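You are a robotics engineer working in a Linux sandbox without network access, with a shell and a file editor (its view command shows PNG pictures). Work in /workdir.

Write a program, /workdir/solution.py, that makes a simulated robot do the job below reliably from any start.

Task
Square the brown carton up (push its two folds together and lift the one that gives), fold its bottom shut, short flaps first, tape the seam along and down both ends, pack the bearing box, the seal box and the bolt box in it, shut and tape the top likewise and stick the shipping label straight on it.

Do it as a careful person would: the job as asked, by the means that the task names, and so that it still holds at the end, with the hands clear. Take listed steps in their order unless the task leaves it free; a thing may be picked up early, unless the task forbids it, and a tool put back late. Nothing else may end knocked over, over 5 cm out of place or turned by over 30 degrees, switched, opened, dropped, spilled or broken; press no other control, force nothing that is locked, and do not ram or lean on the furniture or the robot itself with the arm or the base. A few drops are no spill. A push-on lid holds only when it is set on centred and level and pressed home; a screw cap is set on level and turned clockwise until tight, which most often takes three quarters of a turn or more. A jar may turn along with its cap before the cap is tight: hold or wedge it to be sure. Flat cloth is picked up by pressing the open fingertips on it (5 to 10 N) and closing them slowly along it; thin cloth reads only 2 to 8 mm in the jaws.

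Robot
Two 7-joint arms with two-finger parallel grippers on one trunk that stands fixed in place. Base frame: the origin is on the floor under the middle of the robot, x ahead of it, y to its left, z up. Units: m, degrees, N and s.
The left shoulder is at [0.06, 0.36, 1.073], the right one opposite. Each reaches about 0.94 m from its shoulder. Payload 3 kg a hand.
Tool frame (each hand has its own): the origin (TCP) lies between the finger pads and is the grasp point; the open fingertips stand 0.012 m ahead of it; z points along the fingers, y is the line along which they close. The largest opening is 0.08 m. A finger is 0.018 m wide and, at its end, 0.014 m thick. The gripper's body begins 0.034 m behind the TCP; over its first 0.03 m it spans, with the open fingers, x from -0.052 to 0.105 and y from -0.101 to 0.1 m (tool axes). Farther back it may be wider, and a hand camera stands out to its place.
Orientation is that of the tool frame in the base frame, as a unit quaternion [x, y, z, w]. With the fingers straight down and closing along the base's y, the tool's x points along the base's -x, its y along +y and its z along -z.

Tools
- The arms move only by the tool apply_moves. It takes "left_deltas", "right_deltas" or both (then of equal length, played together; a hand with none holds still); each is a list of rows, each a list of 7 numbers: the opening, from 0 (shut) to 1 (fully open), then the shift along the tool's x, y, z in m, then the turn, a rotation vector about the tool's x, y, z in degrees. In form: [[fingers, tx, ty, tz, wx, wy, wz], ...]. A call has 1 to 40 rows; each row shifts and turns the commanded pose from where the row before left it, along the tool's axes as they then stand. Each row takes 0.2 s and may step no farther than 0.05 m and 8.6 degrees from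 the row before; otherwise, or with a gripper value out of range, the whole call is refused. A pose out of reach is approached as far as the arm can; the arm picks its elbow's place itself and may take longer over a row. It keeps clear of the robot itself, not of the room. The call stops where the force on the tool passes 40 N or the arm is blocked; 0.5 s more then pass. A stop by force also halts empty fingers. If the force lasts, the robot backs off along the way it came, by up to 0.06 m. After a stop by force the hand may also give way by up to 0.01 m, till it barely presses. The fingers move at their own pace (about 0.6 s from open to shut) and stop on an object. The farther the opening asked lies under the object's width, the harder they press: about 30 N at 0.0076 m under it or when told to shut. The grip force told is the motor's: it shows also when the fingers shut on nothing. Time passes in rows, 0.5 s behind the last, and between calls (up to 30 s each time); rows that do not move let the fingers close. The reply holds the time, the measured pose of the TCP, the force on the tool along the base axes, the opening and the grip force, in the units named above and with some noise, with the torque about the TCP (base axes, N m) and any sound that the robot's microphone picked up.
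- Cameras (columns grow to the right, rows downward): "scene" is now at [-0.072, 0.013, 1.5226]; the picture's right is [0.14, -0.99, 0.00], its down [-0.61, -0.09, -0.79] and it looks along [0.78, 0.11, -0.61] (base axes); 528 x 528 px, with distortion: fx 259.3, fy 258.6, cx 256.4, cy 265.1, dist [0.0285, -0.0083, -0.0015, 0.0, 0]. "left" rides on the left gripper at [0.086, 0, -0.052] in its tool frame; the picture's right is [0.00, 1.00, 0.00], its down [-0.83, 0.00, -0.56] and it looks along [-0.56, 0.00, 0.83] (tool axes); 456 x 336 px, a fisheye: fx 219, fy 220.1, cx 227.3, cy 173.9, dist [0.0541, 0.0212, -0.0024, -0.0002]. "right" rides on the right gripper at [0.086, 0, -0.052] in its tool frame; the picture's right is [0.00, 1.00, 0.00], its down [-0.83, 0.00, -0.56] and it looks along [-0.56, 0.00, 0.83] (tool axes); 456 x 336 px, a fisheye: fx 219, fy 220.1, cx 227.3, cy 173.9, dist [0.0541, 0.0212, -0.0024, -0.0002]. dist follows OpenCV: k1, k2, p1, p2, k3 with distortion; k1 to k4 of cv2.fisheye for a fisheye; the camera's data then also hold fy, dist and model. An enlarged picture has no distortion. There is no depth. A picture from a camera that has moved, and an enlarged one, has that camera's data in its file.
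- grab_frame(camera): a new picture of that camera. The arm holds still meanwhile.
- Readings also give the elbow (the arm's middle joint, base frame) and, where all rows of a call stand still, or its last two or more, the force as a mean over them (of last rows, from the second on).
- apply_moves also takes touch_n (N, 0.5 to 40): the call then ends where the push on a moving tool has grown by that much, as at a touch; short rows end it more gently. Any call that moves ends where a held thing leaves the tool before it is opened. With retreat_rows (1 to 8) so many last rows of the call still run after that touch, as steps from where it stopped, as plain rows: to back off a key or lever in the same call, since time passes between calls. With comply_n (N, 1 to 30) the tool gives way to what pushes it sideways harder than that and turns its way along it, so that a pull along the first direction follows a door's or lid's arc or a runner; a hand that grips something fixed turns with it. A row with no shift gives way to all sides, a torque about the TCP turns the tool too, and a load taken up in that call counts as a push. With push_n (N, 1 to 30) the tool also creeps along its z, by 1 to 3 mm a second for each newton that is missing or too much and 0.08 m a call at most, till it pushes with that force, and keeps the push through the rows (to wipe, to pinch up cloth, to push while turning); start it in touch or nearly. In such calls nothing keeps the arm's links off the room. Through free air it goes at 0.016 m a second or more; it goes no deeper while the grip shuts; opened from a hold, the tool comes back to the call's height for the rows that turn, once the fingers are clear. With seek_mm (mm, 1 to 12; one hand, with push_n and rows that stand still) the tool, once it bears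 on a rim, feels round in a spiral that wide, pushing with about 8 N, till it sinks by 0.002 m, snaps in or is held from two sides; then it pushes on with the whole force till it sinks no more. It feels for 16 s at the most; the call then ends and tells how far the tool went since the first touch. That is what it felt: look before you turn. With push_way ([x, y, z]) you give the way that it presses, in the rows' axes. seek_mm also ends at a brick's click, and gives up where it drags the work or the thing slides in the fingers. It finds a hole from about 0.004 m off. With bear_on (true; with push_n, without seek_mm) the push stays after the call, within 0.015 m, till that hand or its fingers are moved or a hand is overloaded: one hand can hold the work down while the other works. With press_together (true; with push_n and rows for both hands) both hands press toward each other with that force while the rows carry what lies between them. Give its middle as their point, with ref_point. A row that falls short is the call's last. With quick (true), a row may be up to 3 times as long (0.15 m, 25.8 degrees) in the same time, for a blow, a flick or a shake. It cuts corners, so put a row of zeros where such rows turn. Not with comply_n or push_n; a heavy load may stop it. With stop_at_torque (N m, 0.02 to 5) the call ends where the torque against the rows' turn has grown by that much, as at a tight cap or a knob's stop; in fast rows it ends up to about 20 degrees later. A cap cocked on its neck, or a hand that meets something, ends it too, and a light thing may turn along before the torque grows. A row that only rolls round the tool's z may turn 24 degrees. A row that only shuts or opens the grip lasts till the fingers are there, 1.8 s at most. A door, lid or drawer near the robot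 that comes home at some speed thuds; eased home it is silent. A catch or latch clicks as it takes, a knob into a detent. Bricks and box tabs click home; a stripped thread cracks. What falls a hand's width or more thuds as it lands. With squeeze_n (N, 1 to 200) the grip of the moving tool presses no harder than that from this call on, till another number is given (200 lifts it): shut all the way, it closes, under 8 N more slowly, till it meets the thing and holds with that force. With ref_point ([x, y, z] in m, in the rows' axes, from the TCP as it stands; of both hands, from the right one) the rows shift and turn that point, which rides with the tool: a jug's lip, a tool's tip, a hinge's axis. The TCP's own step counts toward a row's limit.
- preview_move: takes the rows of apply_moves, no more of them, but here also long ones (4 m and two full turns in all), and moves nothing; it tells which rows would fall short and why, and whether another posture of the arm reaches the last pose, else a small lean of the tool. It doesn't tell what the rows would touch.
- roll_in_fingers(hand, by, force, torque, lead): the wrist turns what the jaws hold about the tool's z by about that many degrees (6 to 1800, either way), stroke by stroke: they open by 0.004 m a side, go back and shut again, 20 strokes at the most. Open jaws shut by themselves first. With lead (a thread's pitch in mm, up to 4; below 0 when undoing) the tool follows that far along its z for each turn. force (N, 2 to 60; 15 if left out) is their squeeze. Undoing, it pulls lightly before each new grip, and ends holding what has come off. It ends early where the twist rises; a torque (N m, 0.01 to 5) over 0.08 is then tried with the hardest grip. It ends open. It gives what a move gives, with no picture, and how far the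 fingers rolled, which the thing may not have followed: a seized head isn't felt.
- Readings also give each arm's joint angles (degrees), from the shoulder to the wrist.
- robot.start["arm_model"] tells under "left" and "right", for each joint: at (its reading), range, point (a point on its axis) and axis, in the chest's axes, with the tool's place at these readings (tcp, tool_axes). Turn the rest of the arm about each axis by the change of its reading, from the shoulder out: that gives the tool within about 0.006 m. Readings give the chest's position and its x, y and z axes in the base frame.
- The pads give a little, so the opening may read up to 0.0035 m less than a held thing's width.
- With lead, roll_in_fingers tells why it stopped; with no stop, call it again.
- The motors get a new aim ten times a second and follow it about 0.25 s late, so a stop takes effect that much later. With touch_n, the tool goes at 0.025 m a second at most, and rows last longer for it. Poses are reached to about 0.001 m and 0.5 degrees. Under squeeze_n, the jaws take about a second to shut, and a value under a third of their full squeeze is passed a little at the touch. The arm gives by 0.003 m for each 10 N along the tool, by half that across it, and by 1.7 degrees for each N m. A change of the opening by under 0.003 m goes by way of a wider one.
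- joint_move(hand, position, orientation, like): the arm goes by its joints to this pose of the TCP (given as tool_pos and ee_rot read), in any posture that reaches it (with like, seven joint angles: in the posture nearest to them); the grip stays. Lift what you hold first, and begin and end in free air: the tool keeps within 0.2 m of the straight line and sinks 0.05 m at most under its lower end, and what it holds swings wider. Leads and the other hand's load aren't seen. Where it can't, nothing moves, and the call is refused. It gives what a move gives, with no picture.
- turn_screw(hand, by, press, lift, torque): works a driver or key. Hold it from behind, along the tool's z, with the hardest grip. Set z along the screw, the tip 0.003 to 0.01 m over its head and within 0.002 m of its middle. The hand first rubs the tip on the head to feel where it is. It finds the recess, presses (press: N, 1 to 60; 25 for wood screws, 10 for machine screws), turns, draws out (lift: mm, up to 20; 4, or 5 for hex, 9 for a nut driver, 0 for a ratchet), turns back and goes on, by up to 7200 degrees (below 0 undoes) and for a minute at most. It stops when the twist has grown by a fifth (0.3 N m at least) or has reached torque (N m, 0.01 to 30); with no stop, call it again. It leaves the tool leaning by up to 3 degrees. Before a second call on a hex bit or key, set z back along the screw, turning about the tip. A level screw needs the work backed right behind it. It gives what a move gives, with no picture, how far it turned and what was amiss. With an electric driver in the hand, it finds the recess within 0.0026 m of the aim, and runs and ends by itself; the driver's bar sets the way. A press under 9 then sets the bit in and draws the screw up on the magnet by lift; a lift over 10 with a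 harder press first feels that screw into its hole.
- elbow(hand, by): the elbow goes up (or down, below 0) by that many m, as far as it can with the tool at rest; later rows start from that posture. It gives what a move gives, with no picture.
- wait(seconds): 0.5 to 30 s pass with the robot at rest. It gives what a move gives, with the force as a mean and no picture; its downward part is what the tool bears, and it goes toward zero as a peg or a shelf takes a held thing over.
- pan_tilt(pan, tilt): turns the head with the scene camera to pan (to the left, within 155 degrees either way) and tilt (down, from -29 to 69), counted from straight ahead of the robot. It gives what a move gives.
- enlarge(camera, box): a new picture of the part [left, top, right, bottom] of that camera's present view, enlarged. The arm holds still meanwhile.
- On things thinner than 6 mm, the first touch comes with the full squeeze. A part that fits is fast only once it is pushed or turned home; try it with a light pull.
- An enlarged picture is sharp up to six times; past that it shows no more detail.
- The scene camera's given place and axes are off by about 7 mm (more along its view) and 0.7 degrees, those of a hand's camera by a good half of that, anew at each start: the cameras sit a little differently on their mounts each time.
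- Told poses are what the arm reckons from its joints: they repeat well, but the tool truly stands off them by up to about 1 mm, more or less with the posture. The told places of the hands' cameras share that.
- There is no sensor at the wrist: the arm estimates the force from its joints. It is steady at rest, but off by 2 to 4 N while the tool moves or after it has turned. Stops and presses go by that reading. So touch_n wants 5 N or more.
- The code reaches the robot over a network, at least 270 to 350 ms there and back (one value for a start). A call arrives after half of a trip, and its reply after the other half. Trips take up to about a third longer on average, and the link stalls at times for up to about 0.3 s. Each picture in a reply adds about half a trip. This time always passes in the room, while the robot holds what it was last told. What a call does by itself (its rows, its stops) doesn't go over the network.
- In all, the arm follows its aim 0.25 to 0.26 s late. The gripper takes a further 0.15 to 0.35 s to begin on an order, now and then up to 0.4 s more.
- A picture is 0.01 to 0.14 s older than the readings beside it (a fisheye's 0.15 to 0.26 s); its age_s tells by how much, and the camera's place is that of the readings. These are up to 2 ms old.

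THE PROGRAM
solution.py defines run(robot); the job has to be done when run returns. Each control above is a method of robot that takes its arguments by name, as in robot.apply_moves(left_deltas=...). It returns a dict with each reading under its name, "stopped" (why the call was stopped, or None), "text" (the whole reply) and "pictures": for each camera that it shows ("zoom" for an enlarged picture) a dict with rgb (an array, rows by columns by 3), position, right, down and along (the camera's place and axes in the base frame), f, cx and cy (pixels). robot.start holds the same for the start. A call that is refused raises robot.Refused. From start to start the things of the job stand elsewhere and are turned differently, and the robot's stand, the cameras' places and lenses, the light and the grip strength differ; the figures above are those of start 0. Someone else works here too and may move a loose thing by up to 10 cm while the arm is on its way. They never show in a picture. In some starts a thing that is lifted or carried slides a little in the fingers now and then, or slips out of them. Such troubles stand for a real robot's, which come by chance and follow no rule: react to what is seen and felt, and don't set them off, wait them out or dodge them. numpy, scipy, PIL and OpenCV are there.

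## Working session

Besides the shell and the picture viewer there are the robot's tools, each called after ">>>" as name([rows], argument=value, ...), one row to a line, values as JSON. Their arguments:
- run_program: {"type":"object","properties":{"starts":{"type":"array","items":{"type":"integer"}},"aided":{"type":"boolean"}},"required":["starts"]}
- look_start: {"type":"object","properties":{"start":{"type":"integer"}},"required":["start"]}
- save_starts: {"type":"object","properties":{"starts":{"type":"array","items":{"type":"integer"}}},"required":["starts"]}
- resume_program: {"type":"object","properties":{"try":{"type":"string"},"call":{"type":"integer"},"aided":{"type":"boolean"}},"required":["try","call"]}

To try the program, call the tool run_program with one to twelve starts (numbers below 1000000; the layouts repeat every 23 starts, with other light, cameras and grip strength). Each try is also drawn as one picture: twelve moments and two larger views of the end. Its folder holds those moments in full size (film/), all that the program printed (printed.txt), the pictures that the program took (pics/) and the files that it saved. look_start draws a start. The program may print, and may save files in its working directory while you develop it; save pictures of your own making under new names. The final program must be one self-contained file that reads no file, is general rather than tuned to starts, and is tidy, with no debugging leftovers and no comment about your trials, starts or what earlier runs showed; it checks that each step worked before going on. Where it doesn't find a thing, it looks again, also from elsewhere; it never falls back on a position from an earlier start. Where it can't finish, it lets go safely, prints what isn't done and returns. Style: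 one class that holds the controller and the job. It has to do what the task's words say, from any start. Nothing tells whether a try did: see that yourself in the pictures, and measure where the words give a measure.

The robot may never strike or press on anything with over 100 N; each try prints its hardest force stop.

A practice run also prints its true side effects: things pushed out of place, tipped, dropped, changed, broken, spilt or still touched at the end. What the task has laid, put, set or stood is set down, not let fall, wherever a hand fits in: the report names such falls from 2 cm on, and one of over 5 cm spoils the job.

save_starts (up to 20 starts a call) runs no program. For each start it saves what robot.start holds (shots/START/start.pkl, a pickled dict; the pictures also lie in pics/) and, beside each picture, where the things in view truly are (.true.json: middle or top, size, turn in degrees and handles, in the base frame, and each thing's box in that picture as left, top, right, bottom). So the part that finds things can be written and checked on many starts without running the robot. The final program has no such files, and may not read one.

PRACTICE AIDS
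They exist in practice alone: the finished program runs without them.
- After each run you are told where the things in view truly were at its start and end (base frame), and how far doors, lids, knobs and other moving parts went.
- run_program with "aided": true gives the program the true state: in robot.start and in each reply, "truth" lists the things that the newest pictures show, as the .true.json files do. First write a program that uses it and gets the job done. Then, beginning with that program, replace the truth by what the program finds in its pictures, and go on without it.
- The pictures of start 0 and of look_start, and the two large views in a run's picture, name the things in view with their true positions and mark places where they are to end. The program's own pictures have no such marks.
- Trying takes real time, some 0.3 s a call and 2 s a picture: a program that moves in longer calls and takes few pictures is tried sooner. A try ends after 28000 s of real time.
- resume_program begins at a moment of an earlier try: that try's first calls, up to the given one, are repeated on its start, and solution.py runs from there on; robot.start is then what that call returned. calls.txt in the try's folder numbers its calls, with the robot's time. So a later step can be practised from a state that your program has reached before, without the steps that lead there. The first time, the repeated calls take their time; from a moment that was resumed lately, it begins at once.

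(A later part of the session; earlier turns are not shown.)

```bash
cd /workdir && cat src/a_head.py src/b_arm.py
```

```text
"""Set up, tape, pack, shut and label a carton with a two-armed robot.

Lengths are in metres and angles in degrees, in the robot's base frame.  A pose is a pair of
a position and a matrix whose columns are the tool's axes.  The carton's `bearing` is the
direction across its seam: 0 when the seam runs from left to right, 90 when it runs ahead.
"""
import contextlib
import heapq
import itertools
import math
from functools import lru_cache, partial

import cv2
import numpy as np
from scipy.ndimage import binary_closing, binary_fill_holes
from scipy.spatial.transform import Rotation

X, Y, Z = np.eye(3)
HANDS = ("left", "right")
CAMERAS = (*HANDS, "scene")
ATTEMPTS = 7

# The bench: its height, how far left the arms and how near a box may go, and where the carton is worked on.
TABLE = 0.74
BENCH_DEPTH, BENCH_SPAN = (0.5, 1.02), (-0.6, 0.6)
LEFT_LIMIT, NEAREST_PLACE = 0.50, 0.59
FULL_STRETCH = 0.712
WORK_SPOT = np.array([0.66, -0.06, 0.0])
PACKING_SPOT = np.array([0.648, -0.052, 0.0])
TAPING_BEARING = 60.0

# The carton, measured between its folds, and the height of its upper long flaps' hinges.
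LENGTH, WIDTH, HEIGHT, FLAP, BOARD = 0.21, 0.15, 0.101, 0.075, 0.0036
SHORT_FLAP_DROP, SLOT = 0.004, 0.003
RIM_BOTTOM_UP, RIM_UPRIGHT = 0.9165, 0.8435
CREASE_TIME = 12.0

# What is packed, from the bottom of the pile up: length, width and height.
BOXES = {"bearing box": (0.056, 0.056, 0.024), "seal box": (0.052, 0.052, 0.020), "bolt box": (0.085, 0.045, 0.034)}
PILE_OFFSET = 0.008

# The label and its feeder, in axes at the label's middle: x from its free end to the feeder's back.
LABEL_LENGTH, LABEL_WIDTH, LABEL_HEIGHT = 0.114, 0.076, 0.815
STRIP, PINCH_DEPTH, LABEL_OFFSET = LABEL_LENGTH / 3, 0.015, 0.035
FEEDER_OFFSET, FEEDER_SIZE = 0.026, (0.118, 0.120, 0.075)

# The hand: fingertip ahead of the tool point, wrist behind it, half a finger's width, its thickness, the full opening.
TIP, WRIST, HALF_FINGER, PAD, SPAN = 0.012, 0.207, 0.009, 0.014, 0.08

# The forearm as balls: how far each lies back from the wrist's joint, and aside along that joint's axis.
FOREARM_BALLS, FOREARM_RADIUS = ((0, 0), (0, 0.045), (0, 0.09), (0.07, 0.07), (0.14, 0.05), (0.2, 0)), 0.056

# The tape gun, in axes at its grasp point: x to its nose, z up as it lies on the table.
ROLLER, ROLLER_RADIUS = np.array([0.175, -0.033, 0.0]), 0.012
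HANDLE, HANDLE_SIZE = np.array([-0.0545, 0.0, 0.0]), np.array([0.127, 0.021, 0.028])
HUB, HUB_RADIUS, HANDLE_HEIGHT = np.array([0.07, 0.026, 0.023]), 0.0367, 0.769
GUN_PITCH, FIRST_WALL_LEAN, LAST_WALL_LEAN = -7, 57, -80

# Seeing: the mesh of a search, and the shares of an outline that make a good and a usable fit.
CELL, GOOD_FIT, FAIR_FIT = 0.003, 0.78, 0.6

# A lens without distortion, written as a fisheye: the series of the tangent.
PLAIN_LENS = (1 / 3, 2 / 15, 17 / 315, 62 / 2835)

# The carton's flaps: the near and the far long one, then the short ones.
LONG, SHORT = slice(0, 2), slice(2, 4)

# Arm postures that keep the joints off their stops and the arms apart through each step.
POSTURES = {
    "park": ((10, 0, 10, 115, 0, 65, -45), (10, 15, 10, 95, 0, 70, -85)),
    "flat": ((8, 16, 13, 93, -4, 72, -67), (-5, 10, 15, 101, -3, 70, -78)),
    "tip": ((60, 7, -40, 118, 80, 35, -143), (91, 26, -93, 122, 91, 65, -151)),
    "short": ((13, 13, 3, 103, 45, 61, -6), (10, 10, -8, 105, 40, 68, -12)),
    "slide": (None, (10, 10, 15, 102, 0, 70, -100)),
    "long": ((-7, 28, 40, 81, -18, 77, -81), (81, 26, -87, 112, 60, 68, -94)),
    "turn": ((28, 50, -36, 64, 66, 100, -139), (62, -7, -51, 140, 77, 19, -118)),
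    "spread": ((21, 26, 7, 97, 13, 51, -71), (10, 22, 10, 105, 4, 49, -70)),
}


# ---------------------------------------------------------------------------- geometry

def vec(*values):
    return np.array(values, float)


def unit(vector):
    return vector / np.linalg.norm(vector)


def sin(degrees):
    return math.sin(math.radians(degrees))


def cos(degrees):
    return math.cos(math.radians(degrees))


def heading(degrees):
    return vec(cos(degrees), sin(degrees), 0)


def rotation(axis, degrees):
    return Rotation.from_rotvec(unit(axis) * math.radians(degrees)).as_matrix()


def wrap(degrees, period=360.0):
    return (degrees + period / 2) % period - period / 2


def at_height(point, height):
    return vec(point[0], point[1], height)


def shifted(pose, shift):
    return pose[0] + shift, pose[1]


def lifted(pose, height):
    return at_height(pose[0], height), pose[1]


def leaning(side, lean=0.0, up=Z):
    """Tool axes with the fingers against `up`, the camera toward `side` and the wrist leaning there."""
    z = -(side * sin(lean) + up * cos(lean))
    x = side * cos(lean) - up * sin(lean)
    return np.column_stack([x, np.cross(z, x), z])


def fingertips(point, axes, offset=0.0):
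    """The pose that has the fingers' end faces on `point`, `offset` along tool x from their middle."""
    return point - axes @ vec(offset, 0, TIP), axes


def steps_between(start, goal, step, turn):
    angle = math.degrees(Rotation.from_matrix(start[1].T @ goal[1]).magnitude())
    return max(1, math.ceil(max(np.linalg.norm(goal[0] - start[0]) / step, angle / turn) - 1e-6))


def interpolate(start, goal, count):
    twist = Rotation.from_matrix(start[1].T @ goal[1]).as_rotvec()
    return [(start[0] + (goal[0] - start[0]) * k, start[1] @ Rotation.from_rotvec(twist * k).as_matrix())
            for k in np.arange(1, count + 1) / count]


def densify(way, step=0.03, turn=8.0):
    path = way[:1]
    for start, goal in zip(way, way[1:]):
        path += interpolate(start, goal, steps_between(start, goal, step, turn))
    return path


def flap_axes(outward, fold, up=Z):
    """The direction from a flap's hinge to its edge, and its outer normal; it stands at fold 0."""
    return up * cos(fold) - outward * sin(fold), outward * cos(fold) + up * sin(fold)


def on_flap_edge(hinge, outward, fold, lean, press):
    """The fingers' end faces bearing down on a flap's edge, which pins the carton to the table."""
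    along, normal = flap_axes(outward, fold)
    return fingertips(hinge + along * (FLAP - press) + normal * BOARD, leaning(outward, lean))


def on_flap_face(hinge, outward, fold, radius, axes, gap=0.0):
    """The shut fingertips against a flap's outer face, `radius` from its hinge."""
    along, normal = flap_axes(outward, fold)
    reach = HALF_FINGER * abs(axes[:, 0] @ normal) + PAD * abs(axes[:, 1] @ normal)
    return fingertips(hinge + along * radius + normal * (BOARD + gap + reach), axes)


def clamp(centre, across, half, pitch):
    """Both hands on opposite walls, `half` from the centre, the wrists pitched toward the robot."""
    up = Z * cos(pitch) + np.cross(Z, across) * sin(pitch)
    return [fingertips(centre + side * half, leaning(side, 45, up), -HALF_FINGER) for side in (across, -across)]


def fold_pinch(middle, bearing, angle, press=None):
    """Both hands on the two outer folds of the carton while it is opened to `angle`.

    It rests on its lowest fold.  At first only the left fold is lifted, then the hands level out.
    """
    level = math.degrees(math.atan2(LENGTH * sin(angle), WIDTH + LENGTH * cos(angle)))
    roll = level * np.interp(angle, [12, 45], [0, 1])
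    if press is None:
        press = np.interp(angle, [9, 25, 45], [0.012, 0.007, 0.003])
    side = heading(bearing + 90)
    left = (side * cos(angle - roll) + Z * sin(angle - roll)) * LENGTH
    right = (Z * sin(roll) - side * cos(roll)) * WIDTH
    lowest = at_height(middle - (left + right) / 2, TABLE + BOARD + np.interp(angle, [12, 45], [0, 0.004]))
    outside = unit(left - right) * (BOARD * sin(angle / 2) - 0.0005 - press)
    contact = vec(-HALF_FINGER, 0, np.interp(angle, [5, 30], [0.0045, 0]))
    poses = []
    for fold, axes in ((left + outside, leaning(side, np.interp(angle, [40, 110], [0, 25]))),
                       (right - outside, leaning(-side, np.interp(angle, [60, 110], [0, 10])))):
        point = lowest + fold - axes @ contact
        poses.append((at_height(point, max(point[2], TABLE + TIP + 0.001)), axes))
    return poses


def block(centre, bearing, size):
    """An upright solid standing on the table: its middle, its axes and its half sizes."""
    return at_height(centre, TABLE + size[2] / 2), rotation(Z, bearing), np.array(size) / 2


def beam(start, end, radius):
    """A square solid round the line between two points."""
    along = unit(end - start)
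    aside = unit(np.cross(along, Y))
    return ((start + end) / 2, np.column_stack([along, aside, np.cross(along, aside)]),
            vec(np.linalg.norm(end - start) / 2 + radius / 2, radius, radius))


def hand_blocks(pose, opening):
    """The solids of a hand: body, rear boss, camera, its bracket, the wrist and the fingers."""
    parts = [((0, 0, -0.067), (0.019, 0.1, 0.033)), ((-0.04, 0, -0.064), (0.012, 0.017, 0.018)),
             ((0.091, 0, -0.0675), (0.017, 0.012, 0.0165)), ((0.05, 0, -0.085), (0.03, 0.012, 0.012)),
             ((0, 0, -0.135), (0.044, 0.044, 0.03))]
    for side in (1, -1):
        parts += [((0, side * (opening + PAD) / 2, -0.004), (HALF_FINGER, PAD / 2, 0.016)),
                  ((0, side * (opening / 2 + 0.011), -0.027), (HALF_FINGER, 0.011, 0.007))]
    return [(pose[0] + pose[1] @ middle, pose[1], np.array(half)) for middle, half in parts]


def swept(pose, opening, lifts):
    """The solids of a hand at several heights above a pose."""
    return [solid for lift in lifts for solid in hand_blocks(shifted(pose, Z * lift), opening)]


def clearance(solids, obstacles):
    """The least gap between two sets of solids, by separating axes; below zero where they overlap."""
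    least = math.inf
    for (middle, axes, half), (other, other_axes, other_half) in itertools.product(solids, obstacles):
        if np.linalg.norm(other - middle) - np.linalg.norm(half) - np.linalg.norm(other_half) > min(least, 0.03):
            continue
        ways = np.vstack([axes.T, other_axes.T, np.cross(axes.T[:, None], other_axes.T).reshape(9, 3)])
        lengths = np.linalg.norm(ways, axis=1)
        ways = ways[lengths > 0.01] / lengths[lengths > 0.01, None]
        least = min(least, np.max(np.abs(ways @ (other - middle)) - np.abs(ways @ axes) @ half
                                  - np.abs(ways @ other_axes) @ other_half))
    return least


# ---------------------------------------------------------------------------- arm kinematics

def arm_places(model, joints):
    """Tool position, tool axes, joint points and joint axes (chest frame) for many postures."""
    count = len(joints)
    turn, shift = np.tile(np.eye(3), (count, 1, 1)), np.zeros((count, 3))
    points, axes = np.empty((count, 7, 3)), np.empty((count, 7, 3))
    for i, (point, axis) in enumerate(zip(np.array(model["point"]), np.array(model["axis"]))):
        points[:, i], axes[:, i] = turn @ point + shift, turn @ axis
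        step = Rotation.from_rotvec(np.outer(np.radians(joints[:, i] - model["at"][i]), unit(axis))).as_matrix()
        shift = shift + np.einsum("nij,nj->ni", turn, point - step @ point)
        turn = turn @ step
    return turn @ np.array(model["tcp"]) + shift, turn @ np.array(model["tool_axes"]).T, points, axes


def follow(model, joints, pose, rounds):
    """Take many postures to a pose by least joint motion, as the robot does with its rows."""
    low, high = np.array(model["range"]).T
    for remaining in range(rounds, -1, -1):
        tool, tool_axes, points, axes = arm_places(model, joints)
        twist = Rotation.from_matrix(pose[1] @ tool_axes.transpose(0, 2, 1)).as_rotvec()
        error = np.hstack([pose[0] - tool, 0.3 * twist])
        miss = np.linalg.norm(error, axis=1)
        if not remaining:
            return joints, miss
        error *= np.minimum(1, 0.15 / np.maximum(miss, 1e-9))[:, None]
        jacobian = np.concatenate([np.cross(axes, tool[:, None] - points), 0.3 * axes], axis=2)
        pull = np.linalg.solve(jacobian.transpose(0, 2, 1) @ jacobian + 2e-4 * np.eye(6), error[..., None])
        joints = np.clip(joints + np.degrees((jacobian @ pull)[..., 0]), low, high)


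def best_posture(model, path, present, solids):
    """The posture from which an arm best follows a path (chest frame), and its margin in degrees."""
    low, high = np.array(model["range"]).T
    seeds = np.random.default_rng(0).uniform(np.maximum(low, [-100, -40, -120, 60, -150, -20, -200]),
                                             np.minimum(high, [100, 90, 120, 150, 150, 140, 110]), (200, 7))
    joints, miss = follow(model, seeds, path[0], 30)
    joints = joints[miss < 0.0005]
    if not len(joints):
        return None, -math.inf
    first = joints = joints[np.unique(np.round(joints / 12), axis=0, return_index=True)[1]]
    outward = np.sign(model["point"][0][1])

    def room(postures):
        _, _, points, axes = arm_places(model, postures)
        elbow = points[:, 3]
        forearm = [points[:, 5] + axes[:, 4] * back - axes[:, 5] * aside * outward for back, aside in FOREARM_BALLS]
        gaps = [np.linalg.norm(np.maximum(np.abs((ball - middle) @ sides) - half, 0), axis=1) - FOREARM_RADIUS
                for ball in forearm for middle, sides, half in solids]
        return np.minimum.reduce([np.minimum(postures - low, high - postures).min(axis=1), 2 * (postures[:, 3] - 33),
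                                  700 * (LEFT_LIMIT - points[:, 3:, 1].max(axis=1)), *[1000 * gap for gap in gaps],
                                  400 * (outward * elbow[:, 1] - 0.08), 400 * (elbow[:, 2] + 0.08)])

    margin = np.full(len(first), 25.0)
    for share in np.linspace(0.2, 0.8, 4):
        margin = np.minimum(margin, room(present + (first - present) * share) + 10)
    for pose in path:
        before = joints
        joints, miss = follow(model, joints, pose, 3)
        margin = np.minimum.reduce([margin, room(joints), 30 - 15000 * miss, 55 - np.abs(joints - before).max(axis=1)])
    best = np.argmax(margin - 0.01 * np.linalg.norm(first - present, axis=1))
    return first[best], margin[best]
```

```bash
cd /workdir && cat src/d_ctrl.py src/e_see.py
```

```text
class CartonJob:
    """The controller of the two arms and their cameras, and the job that is done with them."""

    def __init__(self, robot):
        self.robot = robot
        self.state = robot.start
        self.models = robot.start["arm_model"]
        self.aim = {hand: self.measured(hand) for hand in HANDS}
        self.jaws = {hand: 1.0 for hand in HANDS}
        self.parked = set()
        self.heard = []
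        self.carried = None
        self.mounts = {camera: np.zeros(6) for camera in CAMERAS}
        self.greys = {}
        self.views = []
        self.sighted = False
        self.doubted = np.zeros(3)
        self.centre, self.bearing, self.shear = WORK_SPOT.copy(), 0.0, 2.0
        self.lying, self.rim, self.folds = True, RIM_BOTTOM_UP, np.zeros(4)
        self.gun_rest = self.gun_hold = self.gun_seat = None
        self.label = self.label_hold = None
        self.boxes = {}

    # ------------------------------------------------------------------------ motion

    def call(self, control, **arguments):
        """Use one of the robot's controls and keep its readings and the sounds that it heard."""
        try:
            reply = getattr(self.robot, control)(**arguments)
        except self.robot.Refused as refusal:
            raise RuntimeError(f"{control} was refused: {refusal}") from refusal
        if "left_tool_pos" in reply:
            self.state = reply
        for line in reply["text"].splitlines():
            if line.startswith("heard:"):
                self.heard += [sound.strip() for sound in line[len("heard:"):].split(",")]
        return reply

    def measured(self, hand):
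        return np.array(self.state[hand + "_tool_pos"]), Rotation.from_quat(self.state[hand + "_ee_rot"]).as_matrix()

    def opening(self, hand):
        return self.state[hand + "_opening"]

    def give(self, hand):
        """How far a hand is held off its aim by what it touches."""
        return self.measured(hand)[0] - self.aim[hand][0]

    def row_to(self, hand, pose):
        """The row that takes a hand's aim to a pose, rounded as the robot rounds it so that no error adds up."""
        point, axes = self.aim[hand]
        shift = np.round(axes.T @ (pose[0] - point), 4)
        turn = np.round(Rotation.from_matrix(axes.T @ pose[1]).as_rotvec(degrees=True), 1)
        self.aim[hand] = point + axes @ shift, axes @ Rotation.from_rotvec(turn, degrees=True).as_matrix()
        return [self.jaws[hand], *shift.tolist(), *turn.tolist()]

    def move(self, left=None, right=None, step=0.04, turn=8.0, jaws=None, **options):
        """Lead one hand or both, in step with each other, through a pose or a list of poses."""
        ways = {hand: way if isinstance(way, list) else [way] for hand, way in zip(HANDS, (left, right)) if way}
        paths = {hand: [self.aim[hand]] for hand in ways}
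        for goals in zip(*ways.values()):
            count = max(steps_between(paths[hand][-1], goal, step, turn) for hand, goal in zip(ways, goals))
            for hand, goal in zip(ways, goals):
                paths[hand] += interpolate(paths[hand][-1], goal, count)
        self.parked -= set(ways)
        if jaws is not None:
            self.jaws.update(dict.fromkeys(ways, jaws))
        for first in range(0, len(paths[next(iter(ways))]) - 1, 40):
            rows = {hand + "_deltas": [self.row_to(hand, pose) for pose in path[first + 1:first + 41]]
                    for hand, path in paths.items()}
            reply = self.call("apply_moves", **rows, **options)
            if reply["stopped"] or "out of reach" in reply["text"]:
                self.aim = {hand: self.measured(hand) for hand in HANDS}
                if "touch_n" in options and "as much as was asked" in reply["text"]:
                    return
                raise RuntimeError(reply["stopped"] or "a pose was out of reach")

    def move_both(self, *pairs, **options):
        self.move([pair[0] for pair in pairs], [pair[1] for pair in pairs], **options)

    def grip(self, hand, jaws):
        self.jaws[hand] = jaws
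        self.call("apply_moves", **{hand + "_deltas": [[jaws, 0, 0, 0, 0, 0, 0]]})
        return self.opening(hand)

    def swing_to(self, hand, pose, posture):
        """Take a hand through free air to a pose, by its joints and into a posture near the given one."""
        if posture is None:
            raise RuntimeError("a pose is out of reach")
        self.parked.discard(hand)
        reply = self.call("joint_move", hand=hand, position=pose[0].tolist(),
                          orientation=Rotation.from_matrix(pose[1]).as_quat().tolist(),
                          like=[float(angle) for angle in posture])
        if reply["stopped"]:
            self.aim = {hand: self.measured(hand) for hand in HANDS}
            raise RuntimeError(reply["stopped"])
        self.aim[hand] = pose

    def begin(self, step, left=None, right=None, height=0.19):
        """Bring the hands high above the first poses of a step, in the postures that suit it, and glance at the carton."""
        hovers = {hand: lifted(pose, self.rim + height) for hand, pose in zip(HANDS, (left, right)) if pose}
        for hand, hover in hovers.items():
            aside = Y * (0.1 if hand == "left" else -0.1) * (len(hovers) - 1)
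            self.swing_to(hand, shifted(hover, aside), POSTURES[step][HANDS.index(hand)])
        if len(hovers) == 2:
            self.move(**hovers)
        self.confirm("carton", "scene", self.carton_shape())

    def plan(self, hand, way, obstacles=()):
        """The posture in which to begin a way, and the joints' margin along it."""
        chest, axes = np.array(self.state["chest position"]), np.array(self.state["chest axes"])
        path = [(axes @ (point - chest), axes @ tool) for point, tool in densify(way)]
        solids = [(axes @ (middle - chest), axes @ sides, half) for middle, sides, half in obstacles]
        return best_posture(self.models[hand], path, np.array(self.state[hand + "_joint angles"]), solids)

    def stretch(self, hand, pose):
        """How far from its shoulder the wrist of an arm would be at a pose."""
        shoulder = np.array(self.state["chest position"]) + self.models[hand]["point"][0]
        to_shoulder = shoulder - (pose[0] - pose[1][:, 2] * WRIST)
        along = to_shoulder @ pose[1][:, 2]
        return math.hypot(along, math.sqrt(to_shoulder @ to_shoulder - along ** 2) - 0.088)

    def park(self, *hands):
        """Raise the hands clear of the carton and take them to where their cameras overlook it."""
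        hands = [hand for hand in hands or HANDS if hand not in self.parked]
        low = {hand: lifted(self.aim[hand], self.rim + 0.17) for hand in hands
               if self.aim[hand][0][2] < self.rim + 0.16}
        if low:
            self.move(**low)
        for hand in hands:
            side, distance = (heading(120), 0.19) if hand == "left" else (heading(-72), 0.17)
            self.swing_to(hand, (at_height(WORK_SPOT + side * distance, self.rim + 0.25), leaning(side, 8)),
                          POSTURES["park"][HANDS.index(hand)])
            self.sighted = False
        wide = {hand: self.aim[hand] for hand in hands if self.jaws[hand] < 1}
        if wide:
            self.move(**wide, jaws=1.0)
        self.parked.update(hands)

    def stand_aside(self):
        """Take the parked right hand out of the left arm's way."""
        self.move(right=shifted(self.aim["right"], vec(-0.15, -0.15, 0)))

    def withdraw(self, hands):
        """Set down what is carried, let go and take the hands clear."""
        carried, self.carried = self.carried, None
        with contextlib.suppress(RuntimeError):
            if carried and self.opening(carried[0]) > 0.01:
                carried[1]()
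        for hand in set(hands) - self.parked:
            with contextlib.suppress(RuntimeError):
                self.grip(hand, min(1.0, self.opening(hand) / SPAN + 0.15))
                self.move(**{hand: shifted(self.aim[hand], (Z - self.aim[hand][1][:, 2]) * 0.02)}, step=0.01)
        with contextlib.suppress(RuntimeError):
            self.park(*hands)
        self.sighted = False

    def persist(self, name, done, action, hands=HANDS):
        """Repeat an action until its check passes, withdrawing after each setback."""
        for attempts_left in range(ATTEMPTS, -1, -1):
            try:
                if done():
                    return
                if attempts_left:
                    action()
            except RuntimeError as setback:
                print(f"Setback in {name}: {setback}")
                self.withdraw(hands)
        raise RuntimeError(f"{name} has not worked")

    # ------------------------------------------------------------------------ seeing

    def screens(self, camera):
        """The parts of the arms that may hide something from a camera."""
        solids = []
        for hand in HANDS:
            point, axes = self.measured(hand)
            parts = hand_blocks((point, axes), self.opening(hand))
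            wrist, elbow = point - axes[:, 2] * WRIST, np.array(self.state[hand + "_elbow"])
            solids += parts[-4:] if hand == camera else [*parts, beam(wrist, elbow, 0.09)]
        return [(middle, axes, half + 0.003) for middle, axes, half in solids]

    def view(self, camera):
        """A new picture, sorted by colours: of a hand's camera, or of the middle of the head's."""
        if camera in HANDS:
            picture = self.call("grab_frame", camera=camera)["pictures"][camera]
            rows, columns = np.indices(picture["rgb"].shape[:2])
            aside, down = columns - picture["cx"], rows - picture["cy"]
            field = (np.hypot(aside, down) < 245) & (down < 158 - 0.0012 * aside ** 2)
        else:
            picture = self.call("enlarge", camera=camera, box=[174, 174, 354, 354])["pictures"]["zoom"]
            field = np.ones(picture["rgb"].shape[:2])
        view = {"position": np.array(picture["position"]), "centre": vec(picture["cx"], picture["cy"]),
                "axes": np.column_stack([picture["right"], picture["down"], picture["along"]]),
                "focal": vec(picture["f"], picture.get("fy", picture["f"])),
                "dist": picture["dist"] if camera in HANDS else PLAIN_LENS,
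                "rgb": np.float32(picture["rgb"]), "field": np.float32(field), "screens": self.screens(camera)}
        if camera not in self.greys:
            self.greys[camera] = bench_grey(view)
        return dict(remounted(view, self.mounts[camera]), **colour_layers(view, self.greys[camera]))

    def calibrate(self):
        """Measure how the cameras sit on their mounts, from many views of the flat carton."""
        def scene(x, y, bearing, *errors):
            mounts = dict(zip(CAMERAS, np.reshape(errors, (3, 6))))
            return [remounted(view, mounts[camera]) for camera, view in views], lying_shape(x, y, bearing, 2)

        self.call("pan_tilt", pan=-5, tilt=44)
        self.find_lying_carton()
        views = [(camera, self.view(camera)) for camera in CAMERAS]
        for left, right, height in ((65, -165, 1.0), (110, -110, 0.94), (165, -65, 1.0)):
            self.move(*[(at_height(WORK_SPOT + heading(azimuth) * 0.16, height), leaning(heading(azimuth), 5))
                        for azimuth in (left, right)])
            views += [(hand, self.view(hand)) for hand in HANDS]
        spread = np.repeat([0.003, 0.007, 0.003, 0.007, 0.007, 0.012], 3)
        values, agreement = fit_outline(scene, "carton", (*self.centre[:2], self.bearing, *np.zeros(18)),
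                                        (0.02, 0.02, 5, *spread), (0.02, 0.012, 0.008, 0.005, 0.003, 0.003), 0.012)
        if agreement < GOOD_FIT:
            raise RuntimeError("the views of the carton do not agree")
        self.mounts = dict(zip(CAMERAS, values[3:].reshape(3, 6)))

    def find(self, name, hands, make_out):
        """Make a thing out from where the hands are or, failing that, from places round about."""
        home = {hand: self.aim[hand] for hand in hands}
        for shift in (None, vec(-0.07, 0, 0.03), vec(0, 0.08, -0.02), vec(0, -0.08, -0.02)):
            if shift is not None:
                self.move(**{hand: shifted(pose, shift) for hand, pose in home.items()})
            self.views = [self.view(hand) for hand in hands]
            values, agreement = make_out(self.views)
            if shift is not None:
                self.move(**home)
            if agreement > FAIR_FIT:
                return values
        raise RuntimeError(f"the {name} is not to be seen")

    def confirm(self, name, camera, solids):
        """Glance at a thing before touching it, unless it has been doubted and then seen again at this place."""
        def scene(x, y):
            return views, [(middle + (x, y, 0), axes, half) for middle, axes, half in solids]

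        if np.linalg.norm(solids[0][0] - self.doubted) < 0.005:
            return
        views = [self.view(camera)]
        shift, agreement = fit_outline(scene, name, (0, 0), (0.01, 0.01), (0.008, 0.005, 0.004), 0.005)
        if agreement < 0.45 or np.linalg.norm(shift) > 0.01:
            self.doubted = solids[0][0]
            raise RuntimeError(f"the {name} has moved")

    def carton_shape(self):
        if self.lying:
            return lying_shape(*self.centre[:2], self.bearing, self.shear)
        return standing_shape(self.rim, *self.centre[:2], self.bearing, self.shear, *self.folds)

    def find_lying_carton(self):
        self.park()
        x, y, self.bearing, self.shear = self.find("carton", HANDS, lambda views: make_out_lying(views, self.shear))
        self.centre = vec(x, y, 0)

    def find_carton(self, hands=HANDS):
        """Find the standing carton and its flaps, unless the hands have stayed parked since the last time."""
        self.park(*hands)
        if not self.sighted:
            x, y, self.bearing, self.shear, *folds = self.find(
                "carton", hands, lambda views: make_out_standing(views, self.rim, self.folds))
            self.centre, self.folds, self.sighted = vec(x, y, 0), np.array(folds), True

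    def overlook(self, hand):
        """Take a hand's camera over its side of the bench."""
        pose = (vec(0.70, 0.27 if hand == "left" else -0.36, TABLE + 0.32), leaning(-X, -12))
        self.swing_to(hand, pose, self.plan(hand, [pose])[0])

    def find_gun(self):
        """The tape gun's grasp point and bearing."""
        self.overlook("right")
        x, y, bearing = self.find("tape gun", ["right"], make_out_gun)
        return vec(x, y, HANDLE_HEIGHT), bearing

    def find_label(self):
        self.overlook("left")
        x, y, bearing = self.find("label", ["left"], make_out_label)
        self.label = (vec(x, y, LABEL_HEIGHT), bearing)

    def find_boxes(self, names):
        """Find the feeder by its label, and some boxes."""
        self.find_label()
        feeder, self.boxes = feeder_shape(*self.label[0][:2], self.label[1]), {}
        for name in names:
            x, y, bearing = self.find(name, ["left"], lambda views: make_out_box(hidden_by(feeder, views), name))
            self.boxes[name] = (vec(x, y, 0), bearing)

    def handle_in_hand(self):
        """Where the held gun's handle shows in the tool's frame: its grasp point and its axes."""
        def in_tool(x, y, z, pitch, yaw):
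            return vec(x, y, z), rotation(Y, pitch) @ rotation(Z, yaw) @ leaning(-X, GUN_PITCH).T

        def scene(*values):
            grasp, sides = in_tool(*values)
            return views, gun_shape(point + axes @ grasp, axes @ sides)[:1]

        views, (point, axes) = [dict(self.view("right"), screens=[])], self.measured("right")
        values, agreement = fit_outline(scene, "tape gun", np.zeros(5), (0.01, 0.003, 0.005, 8, 2),
                                        (0.012, 0.008, 0.005, 0.003, 0.002, 0.002), 0.002)
        if agreement < FAIR_FIT:
            raise RuntimeError("the tape gun does not sit in the hand")
        return in_tool(*values)

    def label_in_hand(self):
        """Where the label that hangs over the carton is pinched, and its axes there, in the tool's frame."""
        def in_tool(along, aside, twist):
            point, axes = self.label_hold
            return point + axes @ vec(along, aside, 0), axes @ rotation(Z, twist)

        def make_out(views):
            def scene(along, aside, twist, droop):
                pinch, sides = in_tool(along, aside, twist)
                (middle, sides, half), hanging = hanging_shape(point + axes @ pinch, axes @ sides, droop)
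                return hidden_by([(middle, sides, half + 0.012)], views), [hanging]

            return fit_outline(scene, "not carton", (0, 0, 0, 10), (0.005, 0.005, 8, 5), spacing=0.003)

        point, axes = self.measured("left")
        return in_tool(*self.find("held label", ["right"], make_out)[:3])

    # ------------------------------------------------------------------------ checks

    def is_square(self):
        self.find_lying_carton()
        return abs(self.shear - 90) < 3.5

    def stands(self, rim):
        """Whether the carton has been stood with its rim at this height, and is seen so."""
        if self.lying or self.rim != rim:
            return False
        self.find_carton()
        return True

    def stands_at(self, bearing, spot):
        self.find_carton()
        return abs(self.bearing - bearing) < 5 and np.linalg.norm(self.centre - spot) < 0.012

    def has_folds(self, flaps, least, most):
        self.find_carton()
        return all(least < fold < most for fold in self.folds[flaps])

    def is_packed(self, name):
        """Whether a box's colour shows through the carton's opening."""
        self.find_carton()
        top, across, along = self.carton_axes()
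        grid = np.stack(np.meshgrid(*[np.linspace(-0.48, 0.48, 60)] * 2), -1)
        return self.coverage(name, top + grid @ [along * LENGTH, across * WIDTH]) > 0.004

    def is_taped(self):
        """Whether tape shows on both sides of the seam and down both ends."""
        self.find_carton()
        top, across, along = self.carton_axes()
        end = along * (LENGTH / 2 + BOARD)
        runs = ((top + Z * BOARD - end * 0.9, top + Z * BOARD + end * 0.9),
                *[(top + side - Z * 0.005, top + side - Z * 0.03) for side in (end, -end)])
        return all(self.coverage("tape", np.linspace(*run, 20) + [[across * 0.008], [across * -0.008]]) > 0.7
                   for run in runs)

    def is_labelled(self):
        """Whether the label lies flat and straight on the carton."""
        self.find_carton()
        end, bearing = self.label_spot()
        x, y, height = end - heading(bearing) * LABEL_LENGTH / 2
        values, agreement = fit_outline(lambda *values: (self.views, label_shape(*values, height)), "label",
                                        (x, y, bearing), (0.01, 0.01, 8), spacing=0.004)
        return agreement > FAIR_FIT and abs(values[2] - bearing) < 10

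    def coverage(self, colour, points):
        """The share of some points that show a colour, in the best of the last views."""
        return max(np.mean(sample(view[colour], project(view, points)) > 0.8) for view in self.views)
```

```bash
cd /workdir && cat src/f_carton.py src/g_tape.py
```

```text
    # ------------------------------------------------------------------------ setting the carton up

    def carton_axes(self):
        """The middle of the carton's upper opening, and the directions across and along its seam."""
        return at_height(self.centre, self.rim), heading(self.bearing), heading(self.bearing + 90)

    def square_up(self):
        """Make the next move toward a square carton."""
        if self.shear > 45:
            self.true_corners()
        elif np.linalg.norm(self.centre - WORK_SPOT) < 0.01 and abs(self.bearing) < 3:
            self.open_carton()
        else:
            self.slide_flat_carton()

    def slide_flat_carton(self):
        """Slide the flat carton to the work spot under the fingertips, clear of the other things."""
        def pressing(share, height):
            centre, bearing = self.centre + (WORK_SPOT - self.centre) * share, self.bearing * (1 - share)
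            return [fingertips(at_height(centre + side * 0.085, TABLE + height), leaning(side))
                    for side in (heading(bearing + 90), heading(bearing - 90))]

        self.begin("flat", *pressing(0, 0))
        self.move_both(pressing(0, 0.025), jaws=0.6)
        self.move_both(pressing(0, 0.005), step=0.005)
        self.move_both(*[pressing(share, 0.005) for share in np.linspace(0, 1, 6)], step=0.008)
        self.move_both(pressing(1, 0.02), step=0.01)

    def open_carton(self):
        """Push the two folds together, lift the one that gives, and bend the corners past square."""
        def pinch(angle, press=None):
            middle = self.centre - heading(self.bearing + 90) * np.interp(angle, [30, 120], [0, 0.026])
            return fold_pinch(middle, self.bearing, angle, press)

        self.begin("flat", *pinch(2, -0.008))
        self.move_both([shifted(pose, Z * 0.02) for pose in pinch(2, -0.008)], jaws=0.6)
        self.move_both(pinch(2, -0.008), pinch(2), step=0.004)
        self.move_both(*[pinch(angle) for angle in (*range(3, 12), *range(12, 133, 3))])
        self.call("wait", seconds=CREASE_TIME)
        self.move_both(*[pinch(angle) for angle in range(129, 86, -3)])
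        side = heading(self.bearing + 90)
        self.move_both([shifted(pose, side * away + Z * 0.03) for pose, away in zip(pinch(87), (0.03, -0.03))],
                       step=0.02)
        self.shear = 80.0

    def true_corners(self):
        """Draw the top of the lying carton sideways until its corners are right angles."""
        def on_top(shear, press):
            side = heading(self.bearing + 90)
            aside = WIDTH * (cos(self.shear) / 2 - cos(shear)) - 0.05
            return fingertips(self.centre + side * aside + Z * (TABLE + 2 * BOARD + WIDTH * sin(shear) - press),
                              leaning(-side))

        self.begin("flat", right=on_top(self.shear, 0))
        self.move(right=on_top(self.shear, -0.015), jaws=0.6)
        self.move(right=[on_top(shear, 0.004) for shear in np.linspace(self.shear, 90.5, 7)], step=0.005)
        self.move(right=on_top(90.5, -0.01), step=0.004)
        self.shear = 90.0

    def tip(self, centre, across, half, pitches, clear, goal):
        """Clamp the carton between the hands, lift it to `clear`, tip it and set it down at `goal`."""
        def set_down():
            self.carried = None
            self.move_both(clamp(goal + Z * 0.01, Y, held, end), step=0.02)
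            self.move_both(clamp(goal, Y, held, end), step=0.004)
            self.move_both(clamp(goal, Y, half + 0.018, end), step=0.008)

        (start, end), held = pitches, half - 0.005
        self.move_both(clamp(centre, across, held, start), step=0.008)
        if (self.give("left") - self.give("right")) @ across < 0.004:
            raise RuntimeError("the carton is not between the hands")
        self.carried = ("left", set_down)
        self.move_both(clamp(at_height(centre, clear), across, held, start),
                       *[clamp(at_height(centre + (goal - centre) * k, clear), unit(across + (Y - across) * k), held,
                               start + (end - start) * k) for k in np.linspace(0, 1, 14)], step=0.02)
        set_down()

    def stand_bottom_up(self):
        """Tip the lying carton onto its top flaps."""
        self.persist("squaring the carton up", self.is_square, self.square_up)
        centre, across = at_height(self.centre, TABLE + BOARD + WIDTH / 2), heading(self.bearing + 90)
        half = LENGTH / 2 + BOARD
        self.begin("tip", *clamp(centre, across, half + 0.02, 35))
        self.move_both(clamp(centre, across, half + 0.02, 35), jaws=1.0)
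        self.tip(centre, across, half, (35, -55), 0.90, at_height(WORK_SPOT, RIM_BOTTOM_UP - HEIGHT / 2))
        self.lying = False

    def turn_upright(self):
        """Turn the carton over onto its taped bottom, by two quarter turns about its cross axis."""
        self.find_carton()
        half = WIDTH / 2 + BOARD
        centre = at_height(self.centre, RIM_BOTTOM_UP - HEIGHT / 2)
        spot, across = at_height(WORK_SPOT, centre[2]), heading(self.bearing)
        pitch = 12
        self.begin("turn", *clamp(centre, across, half + 0.03, pitch), height=0.1)
        self.move_both(clamp(centre, across, half + 0.02, pitch), jaws=0.8)
        self.move_both(*[clamp(centre + (spot - centre) * k + Z * min(0.008, 0.032 * k, 0.032 * (1 - k)),
                               heading(self.bearing + (90 - self.bearing) * k), half - 0.005, pitch)
                         for k in np.linspace(0, 1, 9)], clamp(spot, Y, half + 0.018, pitch), step=0.008)
        for clear, height in ((0.925, TABLE + BOARD + LENGTH / 2), (0.875, RIM_UPRIGHT - HEIGHT / 2 + 0.001)):
            self.move_both(*[clamp(spot, Y, half + 0.018, angle) for angle in np.linspace(pitch, -56, 12)])
            self.tip(spot, Y, half, (-56, 34), clear, at_height(spot, height))
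            spot, pitch = at_height(spot, height), 34
        self.rim, self.folds = RIM_UPRIGHT, np.zeros(4)

    def turn_to(self, bearing, spot=WORK_SPOT):
        """Slide the standing carton round and onto a spot by one of its long flaps."""
        def holding(share, lift):
            angle = self.bearing + (bearing - self.bearing) * share
            edge, normal = flap_axes(-heading(angle), self.folds[0])
            hinge = self.centre + (spot - self.centre) * share - heading(angle) * WIDTH / 2 + Z * (self.rim + lift)
            return hinge + edge * (FLAP - 0.015) + normal * BOARD / 2, leaning(heading(angle - 90), 0, edge)

        def slide():
            grasp = holding(0, 0)
            self.begin("slide", right=grasp)
            self.move(right=[shifted(grasp, -grasp[1][:, 2] * 0.05), grasp], step=0.025, jaws=0.6)
            self.grip("right", 0.0)
            self.move(right=[holding(share, 0.001) for share in np.linspace(0, 1, 16)], step=0.01)
            self.grip("right", 0.5)

        self.persist("sliding the carton round", lambda: self.stands_at(bearing, spot), slide)

    # ------------------------------------------------------------------------ flaps

    def fold_short_flaps(self):
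        """Fold both short flaps in at once, so that the pushes cancel, and a little too far."""
        def pushing(fold, gap=0.0):
            radius = np.interp(fold, [60, 110], [0.05, 0.036])
            poses = []
            for side in (along, -along):
                up, outward = flap_axes(side, -40)
                poses.append(on_flap_face(top + side * LENGTH / 2 - Z * SHORT_FLAP_DROP, side, fold, radius,
                                          leaning(outward * sin(25) - across * cos(25), 0, up), gap))
            return poses

        self.turn_to(0.0)
        top, across, along = self.carton_axes()
        start = min(*self.folds[SHORT], 0)
        self.begin("short", *pushing(start, 0.025))
        self.move_both([shifted(pose, Z * 0.06 + side * 0.03) for pose, side in zip(pushing(start, 0.025), (along, -along))],
                       pushing(start, 0.025), jaws=0.0)
        self.move_both(*[pushing(fold) for fold in np.arange(120, start, -5)[::-1]])
        self.call("wait", seconds=CREASE_TIME)
        self.move_both(*[pushing(fold) for fold in range(110, 29, -10)], pushing(30, 0.02))
        self.folds[SHORT] = 63

    def fold_long_flaps(self):
        """Fold the long flaps over the short ones, and end with the left hand holding both down.

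        One hand always pins the carton, or the other would push it over the table.
        """
        def pushing(hand, fold, gap=0.0):
            side, offset = (across, 0.0) if hand == "left" else (-across, -0.045)
            hinge, lean = top + side * WIDTH / 2 + along * offset, np.interp(fold, [-25, 0, 20, 45], [47, 30, 30, 38])
            if fold < 48:
                return on_flap_edge(hinge, side, fold, lean, 0.003 - gap)
            radius = np.interp(fold, [48, 85], [0.066, 0.045])
            return on_flap_face(hinge, side, fold, radius, leaning(side, lean), gap)

        self.turn_to(TAPING_BEARING)
        top, across, along = self.carton_axes()
        near, far = self.folds[LONG]
        hold = (top + across * 0.047 + Z * 0.011, leaning(across))
        folds = np.linspace(near, 92, 28)
        pushes = [pushing("right", fold, np.interp(fold, [80, 92], [0, -0.005])) for fold in folds]
        self.begin("long", hold, pushing("right", near, 0.013))
        self.folds[LONG] = 52
        self.jaws.update(left=1.0, right=0.6)
        if far < 20:
            self.move(shifted(hold, Z * 0.05), pushing("right", near, 0.013))
            self.move(left=hold, step=0.01)
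            self.move([shifted(hold, -Z * np.interp(fold, [0, 30], [0, 0.006])) for fold in folds], pushes, step=0.005)
            self.move(left=shifted(hold, Z * 0.1))
        else:
            self.move(right=pushing("right", near, 0.013))
            self.move(right=pushes, step=0.005)
        self.move(left=[pushing("left", far, 0.03), pushing("left", far, 0.011)])
        self.move(left=[pushing("left", fold) for fold in np.linspace(far, 92, 28)], step=0.005)
        self.move(left=[pushing("left", fold, 0.02) for fold in (80, 65, 50, 35)], step=0.02)
        both = self.holding_seam()
        self.move(left=[shifted(both, Z * 0.13 + across * 0.06 + along * 0.03), shifted(both, Z * 0.07 + across * 0.02)],
                  jaws=0.45)
        self.move(left=[shifted(both, Z * 0.03 + across * 0.005), both], step=0.006)
        self.move(right=shifted(self.aim["right"], Z * 0.06 - across * 0.05 - along * 0.02), step=0.02)

    def holding_seam(self):
        """The left hand's pose with one finger on each long flap, where the tape comes last."""
        top, _, along = self.carton_axes()
        return fingertips(top + along * 0.08 + Z * (BOARD - 0.006), leaning(along, 20), HALF_FINGER)

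    def spread_flaps(self, flaps):
        """Bend a pair of flaps outward, to make room for a hand."""
        def inside(fold, lift=0.0):
            return [fingertips(top + side * reach + flap_axes(side, fold)[0] * 0.055 + Z * lift,
                               leaning(side, 15), HALF_FINGER) for side in (outward, -outward)]

        bearing, spot, reach = (0, WORK_SPOT, LENGTH / 2) if flaps == SHORT else (90, PACKING_SPOT, WIDTH / 2)
        self.turn_to(bearing, spot)
        top, outward = self.carton_axes()[0], heading(self.bearing + 90 - bearing)
        self.begin("spread", *inside(14))
        self.move_both(inside(14), jaws=0.8)
        self.move_both(*[inside(fold) for fold in np.linspace(14, -80, 16)], step=0.01)
        self.move_both(inside(-50), inside(-20, 0.02), step=0.015)
        self.folds[flaps] = -38

    def raise_long_flaps(self):
        """Push both long flaps back from outside until they stand upright again."""
        def outside(reach):
            return [fingertips(top + side * reach + Z * 0.048, leaning(side, 15), -HALF_FINGER)
                    for side in (across, -across)]

        self.turn_to(90, PACKING_SPOT)
        top, across, _ = self.carton_axes()
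        self.begin("spread", *outside(0.145))
        self.move_both(outside(0.145), jaws=0.8)
        self.move_both(outside(0.075), outside(0.11), step=0.01)
        self.folds[LONG] = -15

    # ------------------------------------------------------------------------ tape

    def gun_at(self, along, rise, lean):
        """The pose that has the gun's roller over the seam, `along` from its middle, `rise` over the rim."""
        top, across, seam = self.carton_axes()
        nose = rotation(across, lean) @ -Z
        gun_axes = np.column_stack([nose, np.cross(nose, across), -across])
        hold_point, hold_axes = self.gun_hold
        axes = gun_axes @ hold_axes.T
        return top + seam * along + Z * rise - gun_axes @ ROLLER - axes @ hold_point, axes

    def gun_way_up(self):
        """From just above the table to upright beside the carton, rolled first so that it cannot droop."""
        return [(WORK_SPOT + vec(x, y, z), self.gun_at(0, 0, lean)[1])
                for x, y, z, lean in ((0.04, -0.26, 1.03, -90), (0.06, -0.22, 1.08, -45), (0.08, -0.18, 1.08, 0))]

    def take_gun(self):
        point, bearing = self.find_gun()
        grasp = (point, leaning(heading(bearing + 180), GUN_PITCH))
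        self.gun_hold = (np.zeros(3), leaning(-X, GUN_PITCH).T)
        way = [shifted(grasp, Z * 0.22), grasp, shifted(grasp, Z * 0.1), *self.gun_way_up(),
               self.gun_at(-0.135, -0.045, FIRST_WALL_LEAN), self.gun_at(-0.098, 0.012, -10), self.gun_at(0, 0.012, 0),
               self.gun_at(0.1, 0.012, -30), self.gun_at(0.12, -0.005, LAST_WALL_LEAN),
               self.gun_at(0.115, -0.045, LAST_WALL_LEAN)]
        self.swing_to("right", way[0], self.plan("right", way)[0])
        self.move(right=shifted(grasp, Z * 0.08), jaws=0.8)
        self.confirm("tape gun", "right", gun_shape(point, rotation(Z, bearing)))
        self.move(right=grasp, step=0.015)
        if not 0.018 < self.grip("right", 0.0) < 0.028:
            raise RuntimeError("the tape gun's handle is not in the hand")
        self.gun_rest = self.gun_rest or (point, rotation(Z, bearing))
        self.gun_seat = self.handle_in_hand()
        self.carried = ("right", self.put_gun_back)
        self.move(right=[shifted(grasp, Z * lift) for lift in (0.005, 0.02, 0.1)], step=0.01)
        self.move(right=self.gun_way_up(), step=0.02, turn=6)
        self.follow_gun()

    def follow_gun(self):
        """Allow for how far the gun has slid in the fingers since it was gripped."""
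        (point, axes), (seat, seat_axes) = self.handle_in_hand(), self.gun_seat
        slide = axes @ seat_axes.T
        hold = (point - slide @ seat, slide @ leaning(-X, GUN_PITCH).T)
        if np.linalg.norm(hold[0] - self.gun_hold[0] + (hold[1] - self.gun_hold[1]) @ ROLLER) > 0.014:
            self.gun_hold = hold

    def put_gun_back(self):
        hold_point, hold_axes = self.gun_hold
        axes = self.gun_rest[1] @ hold_axes.T
        rest = (self.gun_rest[0] - axes @ hold_point, axes)
        self.move(right=[shifted(self.aim["right"], Z * 0.12), *self.gun_way_up()[1::-1], shifted(rest, Z * 0.1),
                         shifted(rest, Z * 0.02)], step=0.02, turn=6)
        self.move(right=shifted(rest, Z * 0.002), step=0.005)
        self.grip("right", 0.7)
        self.carried = self.gun_rest = None
        self.move(right=shifted(rest, Z * 0.2))

    def roll_tape(self, *stations):
        """Lead the gun slowly through stations (along, rise, lean), and give the sounds that it makes."""
        self.heard = []
        self.move(right=[self.gun_at(*station) for station in stations], step=0.002, turn=2)
        return self.heard

    def press_tape_on(self, station, inward):
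        """Press the roller on bit by bit until the tape takes; gives the shift that keeps it pressed."""
        for depth in np.arange(-0.005, 0.0125, 0.0015):
            if "rip" in self.roll_tape(vec(*station) + vec(*inward, 0) * depth):
                return vec(*inward, 0) * (depth + 0.002)
        raise RuntimeError("the tape does not take")

    def tape_seam(self):
        """Shut the long flaps, hold them, and lay one strip up one end, along the seam and down the other.

        The roller is eased off at both corners, where it would catch on the flaps' edges.
        """
        self.fold_long_flaps()
        both, self.folds = self.aim["left"], np.full(4, 90.0)
        self.find_carton(["right"])
        self.persist("taking the tape gun", lambda: self.carried, self.take_gun, ["right"])
        self.move(left=both)
        top, across, along = self.carton_axes()
        wall, lid = LENGTH / 2 + BOARD + ROLLER_RADIUS, BOARD + ROLLER_RADIUS
        lean = FIRST_WALL_LEAN
        self.move(right=[self.gun_at(-wall - 0.025, 0.03, 25), self.gun_at(-wall - 0.015, -0.038, lean)])
        shift = self.press_tape_on((-wall, -0.038, lean), (1, 0))
        self.roll_tape(shift + (-wall, -0.038, lean), shift + (-wall, -0.004, lean))
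        self.move(right=[self.gun_at(*shift + (-wall - 0.009, -0.002, lean)), self.gun_at(-wall - 0.003, lid, 20),
                         self.gun_at(-0.108, lid + 0.007, 0), self.gun_at(-0.098, lid + 0.007, -10)], step=0.005, turn=4)
        shift = self.press_tape_on((-0.098, lid, -10), (0, -1))
        self.roll_tape(shift + (-0.098, lid, -10), shift + (-0.05, lid, -10), shift + (0, lid, 0))
        far = fingertips(top + across * 0.062 + Z * (BOARD - 0.009), leaning(across, 35), HALF_FINGER)
        self.move(left=[shifted(both, Z * 0.025 + along * 0.02), shifted(both, Z * 0.05 + along * 0.03 + across * 0.12),
                        shifted(far, across * 0.13 + Z * 0.1), shifted(far, across * 0.02 + Z * 0.03)])
        self.move(left=far, step=0.008, jaws=1.0)
        self.roll_tape(shift + (0.02, lid, -15), shift + (0.098, lid, -30))
        lean = LAST_WALL_LEAN
        self.move(right=[self.gun_at(*shift + (0.104, lid + 0.009, -35)), self.gun_at(wall + 0.006, lid, -55),
                         self.gun_at(wall + 0.008, -0.003, lean)], step=0.005, turn=4)
        shift = self.press_tape_on((wall, -0.003, lean), (-1, 0))
        self.roll_tape(shift + (wall, -0.003, lean), shift + (wall, -0.04, lean))
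        for lean in range(-52, -20, 3):
            if "snap" in self.roll_tape(shift + (wall, -0.04, lean)):
                break
        self.move(right=self.gun_at(wall + 0.04, -0.04, -40), step=0.02)
        self.move(left=shifted(far, across * 0.04 + Z * 0.06))
        self.put_gun_back()
        self.folds = np.full(4, 90.0)
```

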